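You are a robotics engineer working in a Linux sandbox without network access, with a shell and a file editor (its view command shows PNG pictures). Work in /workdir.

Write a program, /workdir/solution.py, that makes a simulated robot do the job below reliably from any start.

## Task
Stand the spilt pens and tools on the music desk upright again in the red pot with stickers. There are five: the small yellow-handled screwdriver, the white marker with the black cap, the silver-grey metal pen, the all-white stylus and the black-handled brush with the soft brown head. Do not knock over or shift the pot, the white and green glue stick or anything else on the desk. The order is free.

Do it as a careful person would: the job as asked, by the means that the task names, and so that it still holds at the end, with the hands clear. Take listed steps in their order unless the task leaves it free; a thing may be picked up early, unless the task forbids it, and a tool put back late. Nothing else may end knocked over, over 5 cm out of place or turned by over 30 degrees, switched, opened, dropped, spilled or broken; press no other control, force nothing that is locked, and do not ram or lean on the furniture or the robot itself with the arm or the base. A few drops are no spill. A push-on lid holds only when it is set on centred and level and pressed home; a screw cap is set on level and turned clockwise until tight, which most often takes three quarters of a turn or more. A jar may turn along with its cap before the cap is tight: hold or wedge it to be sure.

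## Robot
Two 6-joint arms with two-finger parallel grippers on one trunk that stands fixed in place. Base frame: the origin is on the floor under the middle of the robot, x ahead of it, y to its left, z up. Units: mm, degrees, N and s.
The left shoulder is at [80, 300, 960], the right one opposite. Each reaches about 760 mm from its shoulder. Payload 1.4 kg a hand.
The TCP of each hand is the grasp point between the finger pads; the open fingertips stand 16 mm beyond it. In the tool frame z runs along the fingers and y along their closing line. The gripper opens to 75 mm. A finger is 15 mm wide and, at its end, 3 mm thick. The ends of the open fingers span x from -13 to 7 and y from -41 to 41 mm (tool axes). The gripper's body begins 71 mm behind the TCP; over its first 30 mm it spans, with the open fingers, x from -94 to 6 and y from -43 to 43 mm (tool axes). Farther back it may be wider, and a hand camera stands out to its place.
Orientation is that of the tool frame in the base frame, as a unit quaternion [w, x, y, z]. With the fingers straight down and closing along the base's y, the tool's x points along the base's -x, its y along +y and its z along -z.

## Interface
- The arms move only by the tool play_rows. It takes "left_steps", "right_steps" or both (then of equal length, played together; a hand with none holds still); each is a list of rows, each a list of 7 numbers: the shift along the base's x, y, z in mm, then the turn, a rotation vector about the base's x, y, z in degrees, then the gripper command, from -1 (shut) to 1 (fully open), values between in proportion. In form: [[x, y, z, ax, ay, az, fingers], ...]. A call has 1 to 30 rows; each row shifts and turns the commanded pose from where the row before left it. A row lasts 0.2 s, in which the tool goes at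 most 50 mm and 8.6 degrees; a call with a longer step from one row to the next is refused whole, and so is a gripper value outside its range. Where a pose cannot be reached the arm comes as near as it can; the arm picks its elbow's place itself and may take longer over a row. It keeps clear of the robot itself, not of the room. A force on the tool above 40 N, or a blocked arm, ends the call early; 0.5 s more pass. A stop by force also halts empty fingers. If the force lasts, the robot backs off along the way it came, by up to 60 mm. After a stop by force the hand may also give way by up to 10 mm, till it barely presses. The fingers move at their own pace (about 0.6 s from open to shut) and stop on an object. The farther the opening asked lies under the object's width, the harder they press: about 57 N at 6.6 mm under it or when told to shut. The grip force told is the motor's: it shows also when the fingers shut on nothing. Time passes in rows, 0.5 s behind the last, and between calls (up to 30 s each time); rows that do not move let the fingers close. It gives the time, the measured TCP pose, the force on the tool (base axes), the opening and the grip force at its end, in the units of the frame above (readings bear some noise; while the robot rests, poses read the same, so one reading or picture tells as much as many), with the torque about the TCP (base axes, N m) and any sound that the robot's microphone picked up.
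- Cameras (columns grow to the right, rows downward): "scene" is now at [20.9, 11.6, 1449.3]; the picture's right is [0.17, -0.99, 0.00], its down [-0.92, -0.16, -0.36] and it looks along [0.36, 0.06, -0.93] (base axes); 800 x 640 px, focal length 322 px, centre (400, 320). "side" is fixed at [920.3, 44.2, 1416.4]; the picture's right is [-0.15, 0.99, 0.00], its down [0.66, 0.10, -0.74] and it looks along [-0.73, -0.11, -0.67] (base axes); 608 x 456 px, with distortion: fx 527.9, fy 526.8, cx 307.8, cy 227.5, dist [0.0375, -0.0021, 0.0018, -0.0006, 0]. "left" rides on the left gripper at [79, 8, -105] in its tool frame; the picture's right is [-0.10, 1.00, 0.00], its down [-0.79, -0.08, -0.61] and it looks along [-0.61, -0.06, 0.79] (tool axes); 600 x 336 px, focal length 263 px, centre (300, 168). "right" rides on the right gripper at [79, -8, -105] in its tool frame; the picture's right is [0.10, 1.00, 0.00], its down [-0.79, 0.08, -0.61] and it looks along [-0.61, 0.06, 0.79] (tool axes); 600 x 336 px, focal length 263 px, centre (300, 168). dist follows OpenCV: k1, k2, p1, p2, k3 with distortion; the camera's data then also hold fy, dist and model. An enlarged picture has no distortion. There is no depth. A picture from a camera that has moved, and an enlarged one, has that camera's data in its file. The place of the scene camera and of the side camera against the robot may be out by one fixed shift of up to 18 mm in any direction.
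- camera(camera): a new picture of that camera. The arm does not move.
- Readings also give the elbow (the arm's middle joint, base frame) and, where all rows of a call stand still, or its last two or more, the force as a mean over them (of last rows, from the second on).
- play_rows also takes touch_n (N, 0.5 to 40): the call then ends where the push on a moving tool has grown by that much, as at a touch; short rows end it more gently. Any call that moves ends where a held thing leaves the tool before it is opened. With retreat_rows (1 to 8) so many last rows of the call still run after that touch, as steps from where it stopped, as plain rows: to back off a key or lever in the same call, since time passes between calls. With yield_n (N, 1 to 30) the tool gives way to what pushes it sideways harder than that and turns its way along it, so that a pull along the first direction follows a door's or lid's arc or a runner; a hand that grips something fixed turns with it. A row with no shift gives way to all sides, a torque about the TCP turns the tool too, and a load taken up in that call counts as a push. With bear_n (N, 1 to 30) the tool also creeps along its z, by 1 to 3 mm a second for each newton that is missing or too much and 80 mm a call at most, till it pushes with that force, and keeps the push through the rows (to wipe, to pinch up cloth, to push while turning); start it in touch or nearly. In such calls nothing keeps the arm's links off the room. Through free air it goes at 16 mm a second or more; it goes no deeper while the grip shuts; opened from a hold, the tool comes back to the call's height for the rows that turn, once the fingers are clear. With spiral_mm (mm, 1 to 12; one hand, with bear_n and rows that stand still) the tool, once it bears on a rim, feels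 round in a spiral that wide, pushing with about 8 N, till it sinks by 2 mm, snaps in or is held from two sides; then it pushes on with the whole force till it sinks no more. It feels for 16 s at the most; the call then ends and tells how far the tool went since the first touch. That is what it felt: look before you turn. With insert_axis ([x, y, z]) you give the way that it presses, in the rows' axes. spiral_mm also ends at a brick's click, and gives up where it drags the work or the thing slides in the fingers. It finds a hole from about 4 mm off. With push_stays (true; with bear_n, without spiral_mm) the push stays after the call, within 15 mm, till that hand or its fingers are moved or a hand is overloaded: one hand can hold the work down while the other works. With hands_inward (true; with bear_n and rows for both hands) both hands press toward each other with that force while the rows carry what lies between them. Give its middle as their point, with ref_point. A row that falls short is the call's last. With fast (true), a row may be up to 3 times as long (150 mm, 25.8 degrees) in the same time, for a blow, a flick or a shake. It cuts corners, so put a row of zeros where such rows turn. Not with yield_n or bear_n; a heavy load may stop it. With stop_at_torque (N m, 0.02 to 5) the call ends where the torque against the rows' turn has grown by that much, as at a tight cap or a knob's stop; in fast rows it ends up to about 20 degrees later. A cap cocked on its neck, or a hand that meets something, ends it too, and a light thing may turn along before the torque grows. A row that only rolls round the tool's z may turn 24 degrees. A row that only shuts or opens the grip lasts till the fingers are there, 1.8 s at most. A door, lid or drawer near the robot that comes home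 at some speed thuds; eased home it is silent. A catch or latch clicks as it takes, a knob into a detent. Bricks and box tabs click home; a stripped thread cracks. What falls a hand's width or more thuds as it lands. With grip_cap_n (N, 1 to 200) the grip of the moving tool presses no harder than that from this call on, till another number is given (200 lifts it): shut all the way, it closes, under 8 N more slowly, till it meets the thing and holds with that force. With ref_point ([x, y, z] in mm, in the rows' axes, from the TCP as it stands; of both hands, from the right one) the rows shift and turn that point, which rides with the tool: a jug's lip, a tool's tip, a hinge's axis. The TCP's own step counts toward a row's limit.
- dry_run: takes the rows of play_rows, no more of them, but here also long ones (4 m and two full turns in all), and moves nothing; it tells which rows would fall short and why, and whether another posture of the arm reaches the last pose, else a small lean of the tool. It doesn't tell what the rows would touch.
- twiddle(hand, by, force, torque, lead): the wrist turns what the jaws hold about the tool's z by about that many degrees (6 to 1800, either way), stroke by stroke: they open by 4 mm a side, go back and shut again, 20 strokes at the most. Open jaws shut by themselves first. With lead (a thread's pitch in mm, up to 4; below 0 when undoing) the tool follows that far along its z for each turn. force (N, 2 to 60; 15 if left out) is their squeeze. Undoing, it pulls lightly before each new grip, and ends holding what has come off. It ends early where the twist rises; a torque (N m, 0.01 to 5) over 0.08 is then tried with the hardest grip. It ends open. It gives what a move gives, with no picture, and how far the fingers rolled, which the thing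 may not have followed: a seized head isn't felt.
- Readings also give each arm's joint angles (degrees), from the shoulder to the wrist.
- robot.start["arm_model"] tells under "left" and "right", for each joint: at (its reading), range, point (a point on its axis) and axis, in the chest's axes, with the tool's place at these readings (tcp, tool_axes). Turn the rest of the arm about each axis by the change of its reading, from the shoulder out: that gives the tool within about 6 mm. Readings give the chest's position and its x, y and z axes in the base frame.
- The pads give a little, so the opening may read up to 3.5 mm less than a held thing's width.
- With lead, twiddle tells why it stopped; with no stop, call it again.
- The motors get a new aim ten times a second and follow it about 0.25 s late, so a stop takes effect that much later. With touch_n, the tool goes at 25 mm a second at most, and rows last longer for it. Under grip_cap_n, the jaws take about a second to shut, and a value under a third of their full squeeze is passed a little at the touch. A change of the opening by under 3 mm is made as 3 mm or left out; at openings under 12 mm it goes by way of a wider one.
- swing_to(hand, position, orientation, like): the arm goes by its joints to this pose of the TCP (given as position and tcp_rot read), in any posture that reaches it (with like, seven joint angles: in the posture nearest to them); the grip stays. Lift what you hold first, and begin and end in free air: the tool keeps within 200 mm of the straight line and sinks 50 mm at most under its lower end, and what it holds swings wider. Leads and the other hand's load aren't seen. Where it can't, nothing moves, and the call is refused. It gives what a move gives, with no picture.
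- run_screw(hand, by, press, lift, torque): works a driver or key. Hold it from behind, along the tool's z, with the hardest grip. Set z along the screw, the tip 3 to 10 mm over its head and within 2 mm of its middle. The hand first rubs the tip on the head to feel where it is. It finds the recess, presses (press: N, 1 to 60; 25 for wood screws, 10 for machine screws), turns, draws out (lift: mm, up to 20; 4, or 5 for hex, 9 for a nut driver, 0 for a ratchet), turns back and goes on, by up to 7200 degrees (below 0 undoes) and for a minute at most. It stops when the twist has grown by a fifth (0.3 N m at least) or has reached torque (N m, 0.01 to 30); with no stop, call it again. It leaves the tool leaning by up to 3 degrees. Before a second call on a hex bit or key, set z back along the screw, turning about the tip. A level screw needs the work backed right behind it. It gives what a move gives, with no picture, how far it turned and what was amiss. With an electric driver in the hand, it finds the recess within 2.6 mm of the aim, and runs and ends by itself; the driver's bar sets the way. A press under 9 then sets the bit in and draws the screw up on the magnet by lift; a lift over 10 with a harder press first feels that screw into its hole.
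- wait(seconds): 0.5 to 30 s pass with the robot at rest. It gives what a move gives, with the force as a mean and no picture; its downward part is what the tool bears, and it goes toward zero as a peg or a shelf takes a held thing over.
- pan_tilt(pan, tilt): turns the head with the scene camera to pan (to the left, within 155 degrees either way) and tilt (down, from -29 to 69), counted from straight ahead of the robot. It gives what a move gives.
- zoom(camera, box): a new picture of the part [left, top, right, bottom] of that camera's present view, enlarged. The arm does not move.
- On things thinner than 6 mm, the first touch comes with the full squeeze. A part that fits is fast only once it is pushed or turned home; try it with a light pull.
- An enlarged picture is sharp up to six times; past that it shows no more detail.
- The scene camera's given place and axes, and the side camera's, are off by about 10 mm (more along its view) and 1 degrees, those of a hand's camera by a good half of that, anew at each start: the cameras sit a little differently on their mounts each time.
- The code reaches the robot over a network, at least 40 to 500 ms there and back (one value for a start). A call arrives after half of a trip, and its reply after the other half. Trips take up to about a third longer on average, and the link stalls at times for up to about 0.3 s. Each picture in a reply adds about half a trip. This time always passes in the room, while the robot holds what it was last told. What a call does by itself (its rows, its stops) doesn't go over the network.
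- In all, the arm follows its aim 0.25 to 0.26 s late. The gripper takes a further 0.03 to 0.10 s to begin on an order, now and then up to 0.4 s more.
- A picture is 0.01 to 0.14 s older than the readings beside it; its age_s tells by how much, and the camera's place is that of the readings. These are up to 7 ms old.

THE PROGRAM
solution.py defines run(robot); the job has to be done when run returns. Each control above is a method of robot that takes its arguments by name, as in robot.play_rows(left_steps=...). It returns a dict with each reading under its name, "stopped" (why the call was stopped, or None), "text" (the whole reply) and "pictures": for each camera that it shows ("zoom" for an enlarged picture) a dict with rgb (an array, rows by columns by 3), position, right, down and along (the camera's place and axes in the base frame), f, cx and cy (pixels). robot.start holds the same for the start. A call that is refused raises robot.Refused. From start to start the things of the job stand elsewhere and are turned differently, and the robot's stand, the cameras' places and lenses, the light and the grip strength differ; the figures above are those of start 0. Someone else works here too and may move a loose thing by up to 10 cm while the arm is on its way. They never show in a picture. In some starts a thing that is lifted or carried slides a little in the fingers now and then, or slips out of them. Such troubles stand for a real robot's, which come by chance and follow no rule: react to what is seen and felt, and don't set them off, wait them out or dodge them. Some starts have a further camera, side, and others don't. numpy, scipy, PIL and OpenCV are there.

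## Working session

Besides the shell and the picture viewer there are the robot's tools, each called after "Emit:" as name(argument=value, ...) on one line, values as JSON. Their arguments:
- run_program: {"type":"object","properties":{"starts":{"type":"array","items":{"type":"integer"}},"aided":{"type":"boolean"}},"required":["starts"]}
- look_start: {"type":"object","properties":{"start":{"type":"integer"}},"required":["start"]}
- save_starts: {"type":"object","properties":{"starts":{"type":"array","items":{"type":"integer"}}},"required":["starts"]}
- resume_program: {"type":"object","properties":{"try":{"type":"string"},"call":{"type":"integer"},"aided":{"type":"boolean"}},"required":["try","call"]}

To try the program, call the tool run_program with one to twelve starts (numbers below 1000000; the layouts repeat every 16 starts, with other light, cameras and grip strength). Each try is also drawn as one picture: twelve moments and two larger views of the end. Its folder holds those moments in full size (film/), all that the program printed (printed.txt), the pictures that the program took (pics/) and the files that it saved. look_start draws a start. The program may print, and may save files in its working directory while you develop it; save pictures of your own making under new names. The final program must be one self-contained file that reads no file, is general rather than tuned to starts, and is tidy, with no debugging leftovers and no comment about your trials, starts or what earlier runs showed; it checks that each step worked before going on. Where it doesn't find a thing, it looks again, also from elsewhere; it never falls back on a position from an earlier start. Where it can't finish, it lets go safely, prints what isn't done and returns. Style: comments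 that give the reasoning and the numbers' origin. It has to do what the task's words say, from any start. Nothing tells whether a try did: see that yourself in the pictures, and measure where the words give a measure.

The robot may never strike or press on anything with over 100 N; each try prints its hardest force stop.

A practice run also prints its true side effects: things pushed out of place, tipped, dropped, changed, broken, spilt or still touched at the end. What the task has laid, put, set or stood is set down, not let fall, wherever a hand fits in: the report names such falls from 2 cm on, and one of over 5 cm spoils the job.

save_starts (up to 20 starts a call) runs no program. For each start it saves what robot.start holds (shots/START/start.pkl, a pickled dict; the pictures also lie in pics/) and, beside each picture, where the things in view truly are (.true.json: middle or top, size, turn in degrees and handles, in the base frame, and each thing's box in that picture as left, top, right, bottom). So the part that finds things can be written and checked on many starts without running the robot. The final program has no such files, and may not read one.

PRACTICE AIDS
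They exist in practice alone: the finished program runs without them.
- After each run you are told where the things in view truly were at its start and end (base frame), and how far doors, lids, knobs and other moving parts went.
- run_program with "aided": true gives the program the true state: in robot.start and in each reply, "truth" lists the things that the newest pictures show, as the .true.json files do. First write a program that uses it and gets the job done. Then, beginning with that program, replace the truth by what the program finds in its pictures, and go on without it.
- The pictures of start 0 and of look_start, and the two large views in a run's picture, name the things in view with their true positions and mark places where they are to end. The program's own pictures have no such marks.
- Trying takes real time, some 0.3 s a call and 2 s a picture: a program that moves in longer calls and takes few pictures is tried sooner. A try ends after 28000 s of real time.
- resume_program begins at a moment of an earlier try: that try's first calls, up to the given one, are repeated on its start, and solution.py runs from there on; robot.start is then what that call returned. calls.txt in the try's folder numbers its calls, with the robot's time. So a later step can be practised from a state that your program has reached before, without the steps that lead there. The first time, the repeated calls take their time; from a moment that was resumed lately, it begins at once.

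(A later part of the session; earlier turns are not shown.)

View /workdir/v.png

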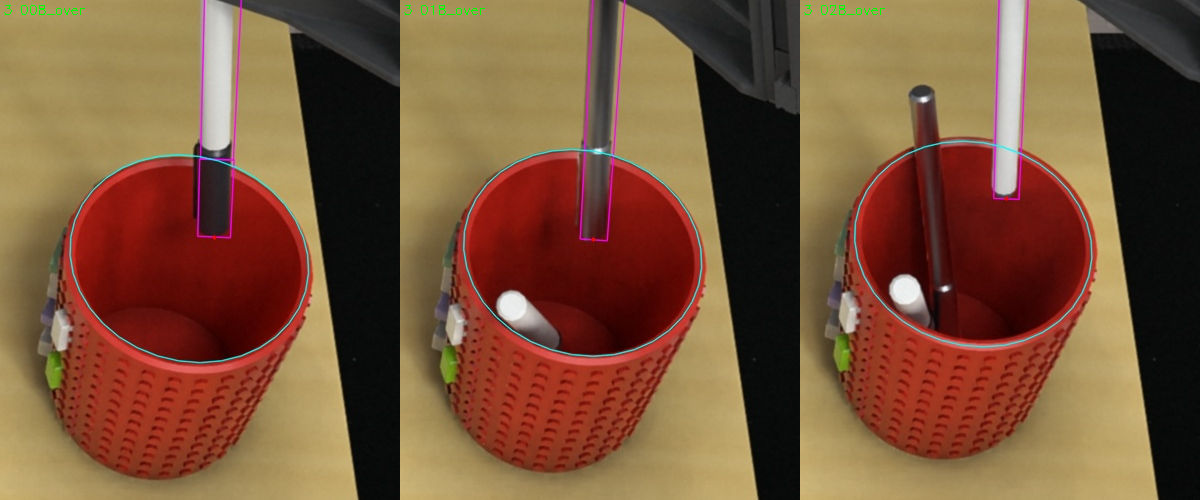

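```bash
cd /workdir && ls && wc -l parts/* && cat parts/a_head.py parts/b_vision.py
```

```text
__pycache__
ed.py
kin.py
lg.sh
lib.py
m_scene.png
mk.sh
mont.py
parts
pics
runs
shots
solution.py
start0
t1.py
t10.py
t11.py
t2.py
t3.py
t4.py
t5.py
t6.py
t7.py
t8.py
t9.py
v.png
v1.png
  129 parts/a_head.py
  346 parts/b_vision.py
  203 parts/c_arm.py
  306 parts/d_plan.py
  272 parts/e_job.py
   34 parts/xbase.py
   55 parts/z_dev.py
 1345 total
"""Stand five spilt pens and tools upright in the red pot.

The head camera maps the desk.  For each thing a planner picks an arm and a
grip at the upper end that can be reached and is clear of everything, both on
the desk and over the pot; a thing that has no such grip is first laid down
where it has one.  The hand's camera steers the fingers onto the thing, the head
camera steers its lower end into the pot, and it is lowered to the pot's floor
before the fingers open.

Units are mm, degrees and N, in the base frame unless "tool" is said.
"""
from dataclasses import dataclass, replace
from itertools import product

import cv2
import numpy as np
from scipy.spatial.transform import Rotation

UP = np.array([0.0, 0.0, 1.0])

# Sizes of the desk and the things, measured in enlarged top views.
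DESK_Z = 750.0
POT_RIM_Z = DESK_Z + 110.0
POT_FLOOR_Z = DESK_Z + 4.0
POT_RADIUS = 44.0           # outside, at the rim; the wall is 4 mm thick
POT_FOOT_RADIUS = 40.0
GLUE_RADIUS = 10.0
GLUE_HEIGHT = 86.0


@dataclass(frozen=True)
class Kind:
    """A thing as a row of round parts, from the end that goes down to the top."""
    name: str
    parts: tuple            # (from, to, diameter, colour) each
    grip: float             # where it is held for the pot, from its lower end
    axis_z: float           # height of its axis over the desk as it lies
    either_way: bool        # whether it may stand on either end

    @property
    def length(self):
        return self.parts[-1][1]

    def diameter(self, at):
        return next((d for _, to, d, _ in self.parts if at <= to), self.parts[-1][2])

    def reversed(self):
        parts = tuple((self.length - b, self.length - a, d, c) for a, b, d, c in self.parts[::-1])
        return replace(self, parts=parts)


# The pot is 106 mm deep inside, so a grip 115 mm or more from the lower end
# keeps the fingers over the rim.  The brush is held at its ferrule, head up,
# and the screwdriver by its handle, blade down.
KINDS = (
    Kind("screwdriver", ((0, 56, 3.5, "plain"), (56, 130, 11.5, "yellow")), 116, 6.0, False),
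    Kind("marker", ((0, 47, 11.5, "dark"), (47, 140, 11, "white")), 123, 6.0, True),
    Kind("metal pen", ((0, 147, 9.5, "grey"),), 126, 5.0, True),
    Kind("stylus", ((0, 135, 9, "white"),), 119, 4.5, True),
    Kind("brush", ((0, 18, 8, "dark"), (18, 90, 12, "dark"), (90, 106, 14.5, "gold"), (106, 122, 19, "gold"),
                   (122, 140, 32, "dark"), (140, 168, 46, "dark")), 106, 12.0, False),
)


@dataclass(frozen=True)
class Thing:
    """A thing somewhere: its lower end, and the unit vector from there to its top."""
    kind: Kind
    foot: np.ndarray
    axis: np.ndarray

    def at(self, distance):
        return self.foot + np.multiply.outer(distance, self.axis)

    @property
    def middle(self):
        return self.at(self.kind.length / 2)

    @property
    def bearing(self):
        return bearing_of(self.axis)

    def reversed(self):
        return Thing(self.kind.reversed(), self.at(self.kind.length), -self.axis)

    def shifted(self, by):
        return replace(self, foot=self.foot + by)

    def balls(self):
        """Centres and radii of balls that fill it."""
        along = np.linspace(3, self.kind.length - 3, 20)
        return self.at(along), np.array([self.kind.diameter(s) / 2 for s in along])


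class Setback(Exception):
    """A step did not work out; the hand lets go safely and the desk is surveyed anew."""


def unit(v):
    return v / np.linalg.norm(v, axis=-1, keepdims=True)


def level(bearing):
    """Horizontal unit vectors, counted from straight ahead to the left."""
    a = np.radians(bearing)
    return np.stack([np.cos(a), np.sin(a), np.zeros_like(a)], axis=-1)


def bearing_of(v):
    return np.degrees(np.arctan2(v[..., 1], v[..., 0]))


def wrapped(angle):
    return (angle + 180.0) % 360.0 - 180.0


def turned(axis, angle):
    return Rotation.from_rotvec(np.radians(angle) * np.asarray(axis)).as_matrix()


def ramp(x, zero, one):
    return np.clip((x - zero) / (one - zero), 0.0, 1.0)


def grid(*axes):
    """All combinations of the given values, one a row."""
    return np.stack(np.meshgrid(*axes, indexing="ij"), axis=-1).reshape(-1, len(axes)).astype(float)


# --------------------------------------------------------------------------
# Seeing
# --------------------------------------------------------------------------

# The part of the desk's plane that the arms can work in, as a top view.
CELL = 2.0
MAP_X = np.arange(130.0, 800.0, CELL)
MAP_Y = np.arange(-300.0, 330.0, CELL)
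MAP_POINTS = grid(MAP_X, MAP_Y, [DESK_Z]).reshape(len(MAP_X), len(MAP_Y), 3)


class View:
    """A picture, its pinhole camera, and for each colour a map of how well each pixel fits it."""

    def __init__(self, picture, wood=None):
        self.rgb = cv2.GaussianBlur(picture["rgb"].astype(np.float32), (0, 0), 0.8)
        self.origin = np.array(picture["position"], float)
        self.axes = np.array([picture["right"], picture["down"], picture["along"]], float)
        self.focal = float(picture["f"])
        self.centre = np.array([picture["cx"], picture["cy"]]) - 0.5    # of pixel indices
        self.seen = np.ones(self.rgb.shape[:2], np.float32)             # 0 where the hand is in the way
        self.wood = self._wood_colour() if wood is None else wood
        self.maps = self._colour_maps()

    def _wood_colour(self):
        """The desk is by far the largest dull yellow area in the work space."""
        colours = self.sample(self.rgb, MAP_POINTS[::2, ::2]).reshape(-1, 3) + 1.0
        green, blue = colours[:, 1] / colours[:, 0], colours[:, 2] / colours[:, 1]
        like = (green > 0.72) & (green < 1.12) & (blue > 0.33) & (blue < 0.78) & (colours[:, 1] > 50)
        if like.sum() < 30:
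            raise Setback("the desk is not in view")
        return np.median(colours[like], axis=0)

    def _colour_maps(self):
        """Colours as ratios to the desk's, which cancels the light's strength and cast.

        On this scale colourless things have 0.4 to 0.5 more (log) blue than
        wood, the yellow handle 0.6 or more less, and the pot over 0.8 more red.
        """
        ratio = (self.rgb + 6.0) / (self.wood + 6.0).astype(np.float32)
        blue, red = np.log(ratio[..., 2] / ratio[..., 1]), np.log(ratio[..., 0] / ratio[..., 1])
        light = ratio[..., 1]
        wood = (ramp(blue, 0.33, 0.20) * ramp(blue, -0.42, -0.25) * ramp(abs(red), 0.32, 0.20)
                * ramp(light, 0.30, 0.42))
        # Brightness counts against the wood close by, so that shadows matter little.
        light = light * (cv2.blur(wood, (45, 45)) + 0.02) / (cv2.blur(wood * light, (45, 45)) + 0.02)
        colourless = ramp(blue, 0.16, 0.30) * ramp(red, 0.45, 0.25)
        yellow = ramp(blue, -0.22, -0.45) * ramp(light, 0.2, 0.35)
        maps = {
            "wood": wood,
            "other": 1.0 - wood,
            "plain": colourless,
            "white": colourless * ramp(light, 0.72, 0.95),
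            "grey": colourless * (1.0 - 0.7 * ramp(light, 0.85, 1.10)),
            "dark": ramp(light, 0.80, 0.60) * ramp(blue, 0.05, 0.20) * ramp(red, 0.55, 0.40),
            "yellow": yellow,
            "gold": 1.0 - colourless,
            "red": ramp(red, 0.45, 0.70) * ramp(blue, -0.05, 0.15) * ramp(ratio[..., 0], 0.12, 0.2),
            "green": ramp(red, -0.35, -0.50) * ramp(blue, 0.7, 0.5) * ramp(light, 0.3, 0.45),
        }
        return {name: image.astype(np.float32) for name, image in maps.items()}

    def pixels(self, points):
        local = (np.asarray(points) - self.origin) @ self.axes.T
        return self.centre + self.focal * local[..., :2] / np.maximum(local[..., 2:], 1.0)

    def ray(self, pixel):
        return unit(np.append((np.asarray(pixel) - self.centre) / self.focal, 1.0) @ self.axes)

    def sample(self, image, points):
        """The image's values where points (rows, columns, 3) show; 0 outside of it."""
        where = self.pixels(points).astype(np.float32)
        return np.concatenate([cv2.remap(image, where[i:i + 30000], None, cv2.INTER_LINEAR)
                               for i in range(0, len(where), 30000)])

    def outline(self, points, margin):
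        """The mask of what a convex body with these corners covers, widened by some pixels."""
        mask = np.zeros(self.seen.shape, np.uint8)
        hull = cv2.convexHull(np.clip(self.pixels(points), -3000, 3000).round().astype(np.int32))
        cv2.fillConvexPoly(mask, hull, 1)
        cv2.polylines(mask, [hull], True, 1, 2 * max(1, round(margin)))
        return mask > 0

    def agreement(self, inner, outers, colours, against, weights, least_seen=0.5):
        """How well the picture bears out each of many guessed outlines, from 0 to 1.

        An outline is a row of probes.  A probe's inner point should show its
        colour, and none of its outer points the colour that it is set against.
        Hidden probes are left out, but a guess loses in proportion where less
        than the share least_seen of it shows.
        """
        fits = np.prod([self.sample(self.seen, points) for points in (inner, *outers)], axis=0)
        seen = fits @ weights
        for colour in set(colours):
            fits[:, colours == colour] *= self.sample(self.maps[colour], inner[:, colours == colour])
        for colour, outer in product(set(against), outers):
            fits[:, against == colour] *= 1.0 - self.sample(self.maps[colour], outer[:, against == colour])
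        return fits @ weights / np.maximum(seen, least_seen * weights.sum())


def best_fit(score, guess, spans, steps):
    """Search a grid round the guess for the highest score, then two finer ones round the best.

    Where the score has a flat top, its middle is taken; so what cannot be seen stays as it was guessed.
    """
    guess, spans, steps = (np.array(v, float) for v in (guess, spans, steps))
    for _ in range(3):
        offsets = grid(*(step * np.arange(-round(span / step), round(span / step) + 1) for span, step in zip(spans, steps)))
        scores = np.concatenate([score(guess + offsets[i:i + 4000]) for i in range(0, len(offsets), 4000)])
        best = np.argmax(scores - 1e-4 * np.linalg.norm(offsets / steps, axis=1))
        weights = np.exp((scores - scores[best]) / 0.008) * (abs(offsets - offsets[best]) <= 4.5 * steps).all(axis=1)
        guess, spans, steps = guess + weights @ offsets / weights.sum(), np.minimum(spans, steps), steps / 3
    return guess, scores[best]


def bar_pattern(kind, start=-np.inf, stop=np.inf, pitch=5.0, paint=None, end_weight=7.0):
    """The outline of a thing, or of its stretch from start to stop, as probes.

    Gives each probe's inner point and two outer points (along and across the
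    axis), its colour, the colour it is set against and its weight.  With
    paint, all parts count as that colour.
    """
    probes = []
    for a, b, diameter, colour in kind.parts:
        count, colour = max(1, round((b - a) / pitch)), paint or colour
        inner, outer = (0.27 * diameter if diameter > 5 else 0.0), 0.62 * diameter + 2.0
        for n, side in product(range(count), (-1, 1)):
            s = a + (n + 0.5) * (b - a) / count
            # Half of the probes ask for bare wood beside it; the others ask only for
            # another colour, so that a thing which lies against another still counts.
            against = paint or ("other" if colour == "gold" or (n % 2) * 2 - 1 == side else colour)
            probes.append(((s, side * inner), (s, -outer), (s, outer), colour, against, (b - a) / count))
    # The ends and the borders of dark parts fix where it lies along its axis.
    borders = [(0.0, -1, kind.parts[0][3]), (kind.length, 1, kind.parts[-1][3])]
    borders += [(lower[1], 1 if lower[3] == "dark" else -1, "dark") for lower, upper in zip(kind.parts, kind.parts[1:])
                if (lower[3] == "dark") != (upper[3] == "dark") and not paint]
    for (s, out, colour), step in product(borders, (2.5, 6.0)):
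        probes.append(((s - out * step, 0), (s + out * step, 0), (s + out * step, 0), paint or colour,
                       paint or colour, end_weight))
    return tuple(np.array(column) for column in zip(*(p for p in probes if start <= p[0][0] <= stop)))


def bar_agreement(view, pattern, feet, axes, least_seen=0.5):
    """Scores for a round bar at each of the given places.  Its outline lies square to the sight line."""
    sideways = unit(np.cross(axes, feet - view.origin))
    inner, *outers = (feet[:, None] + spots[:, :1] * axes[:, None] + spots[:, 1:] * sideways[:, None]
                      for spots in pattern[:3])
    return view.agreement(inner, outers, *pattern[3:], least_seen)


def fit_lying(view, guess, pattern, pivot, spans, steps):
    """Move a lying thing along and across its axis, and turn it about pivot, until it fits best."""
    def placed(trials):
        axes = level(guess.bearing + trials[:, 2])
        centres = guess.at(pivot + trials[:, 0]) + trials[:, 1:2] * np.cross(UP, guess.axis)
        return centres - pivot * axes, axes

    best, score = best_fit(lambda t: bar_agreement(view, pattern, *placed(t)), (0, 0, 0), spans, steps)
    feet, axes = placed(best[None])
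    return Thing(guess.kind, feet[0], axes[0]), score


def find_lying(view, kinds, enough=0.5):
    """The things that lie on the desk, each with its score.  The best match goes first and claims its pixels."""
    # Each thing has a part about 10 mm thick at two thirds or at a third of its length, so
    # only narrow spots amid the wood need be tried for that point.
    other = view.sample(view.maps["other"] * view.seen, MAP_POINTS + 6.0 * UP)
    wood = view.sample(view.maps["wood"], MAP_POINTS + 6.0 * UP)
    spots = MAP_POINTS[(cv2.blur(other, (3, 3)) > 0.6) & (cv2.blur(wood, (13, 13)) > 0.25)][::2]
    if len(spots) == 0:
        return []
    candidates = []
    for kind in kinds:
        pivot = kind.length * (1 / 3 if kind.name == "brush" else 2 / 3)
        coarse, fine = bar_pattern(kind, pitch=16.0), bar_pattern(kind)
        centres = spots + kind.axis_z * UP
        bearings = np.arange(0.0, 360.0, 5.0)
        scores = np.array([bar_agreement(view, coarse, centres - pivot * axis, np.tile(axis, (len(spots), 1)), 0.8)
                           for axis in level(bearings)])
        for _ in range(4):
            turn, spot = np.unravel_index(np.argmax(scores), scores.shape)
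            if scores[turn, spot] < 0.6 * enough:
                break
            axis = level(bearings[turn])
            guess = Thing(kind, centres[spot] - pivot * axis, axis)
            thing = fit_lying(view, guess, fine, pivot, (21, 3, 4), (3, 1, 1))[0]
            candidates.append((thing, bar_agreement(view, fine, thing.foot[None], thing.axis[None], 0.9)[0]))
            offset = centres - centres[spot]
            same_line = (abs(offset @ np.cross(UP, axis)) < 9) & (abs(offset @ axis) < 110)
            scores[np.ix_(abs(wrapped(bearings - bearings[turn])) < 90, same_line)] = -1.0
    found = []
    for thing, score in sorted(candidates, key=lambda pair: -pair[1]):
        if score > enough and not any(o.kind.name == thing.kind.name or coincide(o, thing) for o, _ in found):
            found.append((thing, score))
    return found


def coincide(one, other):
    """Whether two matches run along the same pixels for a good part of their length."""
    gaps = np.linalg.norm(one.balls()[0][:, None, :2] - other.balls()[0][None, :, :2], axis=-1)
    return np.mean(gaps.min(axis=1) < 7.0) > 0.3


def ring(radius, z, bearings):
    return radius * level(np.asarray(bearings, float)) + z * UP


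def pot_corners(centre, filled):
    """Corners of a body round the pot and its stickers, and round the things that lean in it."""
    rings = [(POT_FOOT_RADIUS + 6, DESK_Z), (POT_RADIUS + 3, POT_RIM_Z)] + [(POT_RADIUS + 20, POT_RIM_Z + 55)] * filled
    return centre + np.concatenate([ring(radius, z, np.arange(0, 360, 15)) for radius, z in rings])


def glue_corners(centre):
    around = np.arange(0, 360, 45)
    return centre + np.concatenate([ring(GLUE_RADIUS, z, around) for z in (DESK_Z, DESK_Z + GLUE_HEIGHT)])


def find_pot(view, near=None):
    """The pot's axis as (x, y, 0), from its red outline, or None.

    The outline is the far half of the rim, the two sides and the near half of
    the foot.  The rim counts double, since that is where things go in.
    """
    def score(trials):
        centres = np.pad(trials, ((0, 0), (0, 1)))
        away = bearing_of(centres.mean(axis=0) - view.origin)

        def outline(margin):
            return np.concatenate(
                [ring(POT_RADIUS + margin, POT_RIM_Z, away + np.linspace(-90, 90, 36)),
                 ring(POT_FOOT_RADIUS + margin, DESK_Z + 2, away + np.linspace(110, 250, 8))]
                + [ring(POT_RADIUS - 1 + margin, z, [away - 90, away + 90]) for z in np.arange(775, 850, 15)])

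        inner, outer = (np.concatenate([outline(2.0 * sign), outline(6.0 * sign)]) for sign in (-1, 1))
        red = np.array(["red"] * len(inner))
        return view.agreement(centres[:, None] + inner, [centres[:, None] + outer], red, red, np.ones(len(red)))

    if near is None:
        red = view.sample(view.maps["red"], MAP_POINTS + (POT_RIM_Z - DESK_Z) * UP)
        filled = cv2.blur(red, (35, 35))
        near = MAP_POINTS[np.unravel_index(np.argmax(filled), filled.shape)]
        spans = (84, 40)    # the pot's near wall fills the top view as well as its mouth does
    else:
        spans = (16, 16)
    best, fit = best_fit(score, near[:2], spans, (4, 4))
    best, fit = best_fit(score, best, (3, 3), (1, 1))
    return np.append(best, 0.0) if fit > 0.4 else None


def find_glue(view):
    """The glue stick's axis as (x, y, 0), or None: white, with a green band 13 to 28 mm up."""
    heights = np.tile(np.arange(16.0, GLUE_HEIGHT, 6.0), 2)
    sides = np.repeat([-1.0, 1.0], len(heights) // 2)
    colours = np.append(np.where(heights < 30, "green", "white"), "white")
    weights = np.append(np.where(heights < 30, 3.0, 1.0), 5.0)

    def score(trials):
        centres = np.pad(trials, ((0, 0), (0, 1)))[:, None] + DESK_Z * UP
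        sideways = unit(np.cross(UP, centres - view.origin))
        away = np.cross(sideways, UP)
        inner, outer = (np.concatenate([centres + heights[:, None] * UP + radius * sides[:, None] * sideways - 5 * away,
                                        centres + GLUE_HEIGHT * UP + radius * away], axis=1)
                        for radius in (GLUE_RADIUS - 3.5, GLUE_RADIUS + 4.0))
        return view.agreement(inner, [outer], colours, colours, weights)

    white = view.sample(view.maps["white"], MAP_POINTS + 70.0 * UP)
    wood = view.sample(view.maps["wood"], MAP_POINTS + 70.0 * UP)
    spots = MAP_POINTS[(cv2.blur(white, (5, 5)) > 0.7) & (cv2.blur(wood, (21, 21)) > 0.15)][:, :2]
    if len(spots) == 0:
        return None
    best, fit = best_fit(score, spots[np.argmax(score(spots))], (10, 4), (2, 2))
    note("glue", best=best, fit=fit)
    return np.append(best, 0.0) if fit > 0.6 else None


def find_camera_shift(view, position, rotation):
    """Where a hand's camera truly sits, less its given place (tool frame), from the shut fingers' point; or None."""
    sight = unit(TIP_CORNER - (view.origin - position) @ rotation)
    sideways = np.array([0.0, 1.0, 0.0])
    upward = unit(np.cross(sideways, sight))
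    # Seen from the camera the two fingers make one wedge, which widens by 0.165 mm a side for each mm back.
    back = np.tile([3.0, 6.0, 10.0, 14.0, 18.0, 22.0], 2)[:, None]
    sides = np.repeat([-1.0, 1.0], 6)[:, None] * sideways
    edges = TIP_CORNER - back * (0, 0, 1) + sides * (1.3 + 0.165 * back)
    inner, outer = (np.concatenate([edges + way * sides, [TIP_CORNER + way * upward]]) for way in (-0.7, 0.7))
    dark, weights = np.array(["dark"] * len(inner)), np.append(np.ones(len(edges)), 6.0)
    seen, view.seen = view.seen, np.ones_like(view.seen)

    def score(trials):
        moves = (trials @ [sideways, upward])[:, None]
        return view.agreement(position + (inner + moves) @ rotation.T, [position + (outer + moves) @ rotation.T],
                              dark, dark, weights)

    best, fit = best_fit(score, (0, 0), (12, 12), (0.75, 0.75))
    view.seen = seen
    note("camera", best=best, fit=fit)
    return -best @ [sideways, upward] if fit > 0.6 else None


def mark_changes(view, before):
    """Add a map "new" of what differs from an earlier view.  A shadow keeps the hue, and takes under half the light."""
    change = np.log((view.rgb + 12.0) / (before.rgb + 12.0))
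    still = (view.maps["wood"] > 0.5) & (before.maps["wood"] > 0.5) | (view.maps["red"] > 0.5) & (before.maps["red"] > 0.5)
    if still.any():
        change -= np.median(change[still], axis=0)
    light = change.mean(axis=-1)
    hue = abs(change - light[..., None]).max(axis=-1)
    view.maps["new"] = np.max([ramp(hue, 0.09, 0.20), ramp(light, 0.15, 0.35), ramp(light, -0.6, -0.9)], axis=0)


def find_held(sightings, at):
    """Where a held thing is in the last of some head views, and the match's score.

    Each sighting is a view with its changes marked, the thing as the arm's
    readings have it, and the fingers' closing line.  One horizontal offset and
    one turn in the fingers, which hold it at "at", must fit all of them.  Only
    the lower part is used, since the fingers hide the rest.
    """
    pattern = bar_pattern(sightings[0][1].kind, stop=at - 40.0, pitch=4.0, paint="new", end_weight=22.0)

    def placed(thing, closing, trials):
        angles = np.radians(trials[:, 2:])
        axes = np.cos(angles) * thing.axis + np.sin(angles) * np.cross(closing, thing.axis)
        return thing.at(at) + np.pad(trials[:, :2], ((0, 0), (0, 1))) - at * axes, axes

    def score(trials):
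        fits = [bar_agreement(view, pattern, *placed(thing, closing, trials)) for view, thing, closing in sightings]
        return np.mean(fits, axis=0) - (np.hypot(trials[:, 0], trials[:, 1]) / 150) ** 2 - (trials[:, 2] / 80) ** 2

    best, fit = best_fit(score, (0, 0, 0), (54, 54, 30), (3, 3, 3))
    feet, axes = placed(*sightings[-1][1:], best[None])
    note("held", best=best, fit=fit)
    return Thing(sightings[0][1].kind, feet[0], axes[0]), fit


def added_to_pot(view, before, pot):
    """The area (mm2) of what is new in and over the pot's mouth, and is not the pot itself."""
    mark_changes(view, before)
    mouth = view.outline(pot + np.concatenate([ring(POT_RADIUS + r, POT_RIM_Z + z, np.arange(0, 360, 15))
                                               for r, z in ((-4, 0), (10, 35))]), 1)
    new = (view.maps["new"] > 0.5) & (view.maps["red"] < 0.5) & mouth
    new = cv2.morphologyEx(new.astype(np.uint8), cv2.MORPH_OPEN, np.ones((5, 5), np.uint8))
    return new.sum() * (np.linalg.norm(pot + POT_RIM_Z * UP - view.origin) / view.focal) ** 2
```

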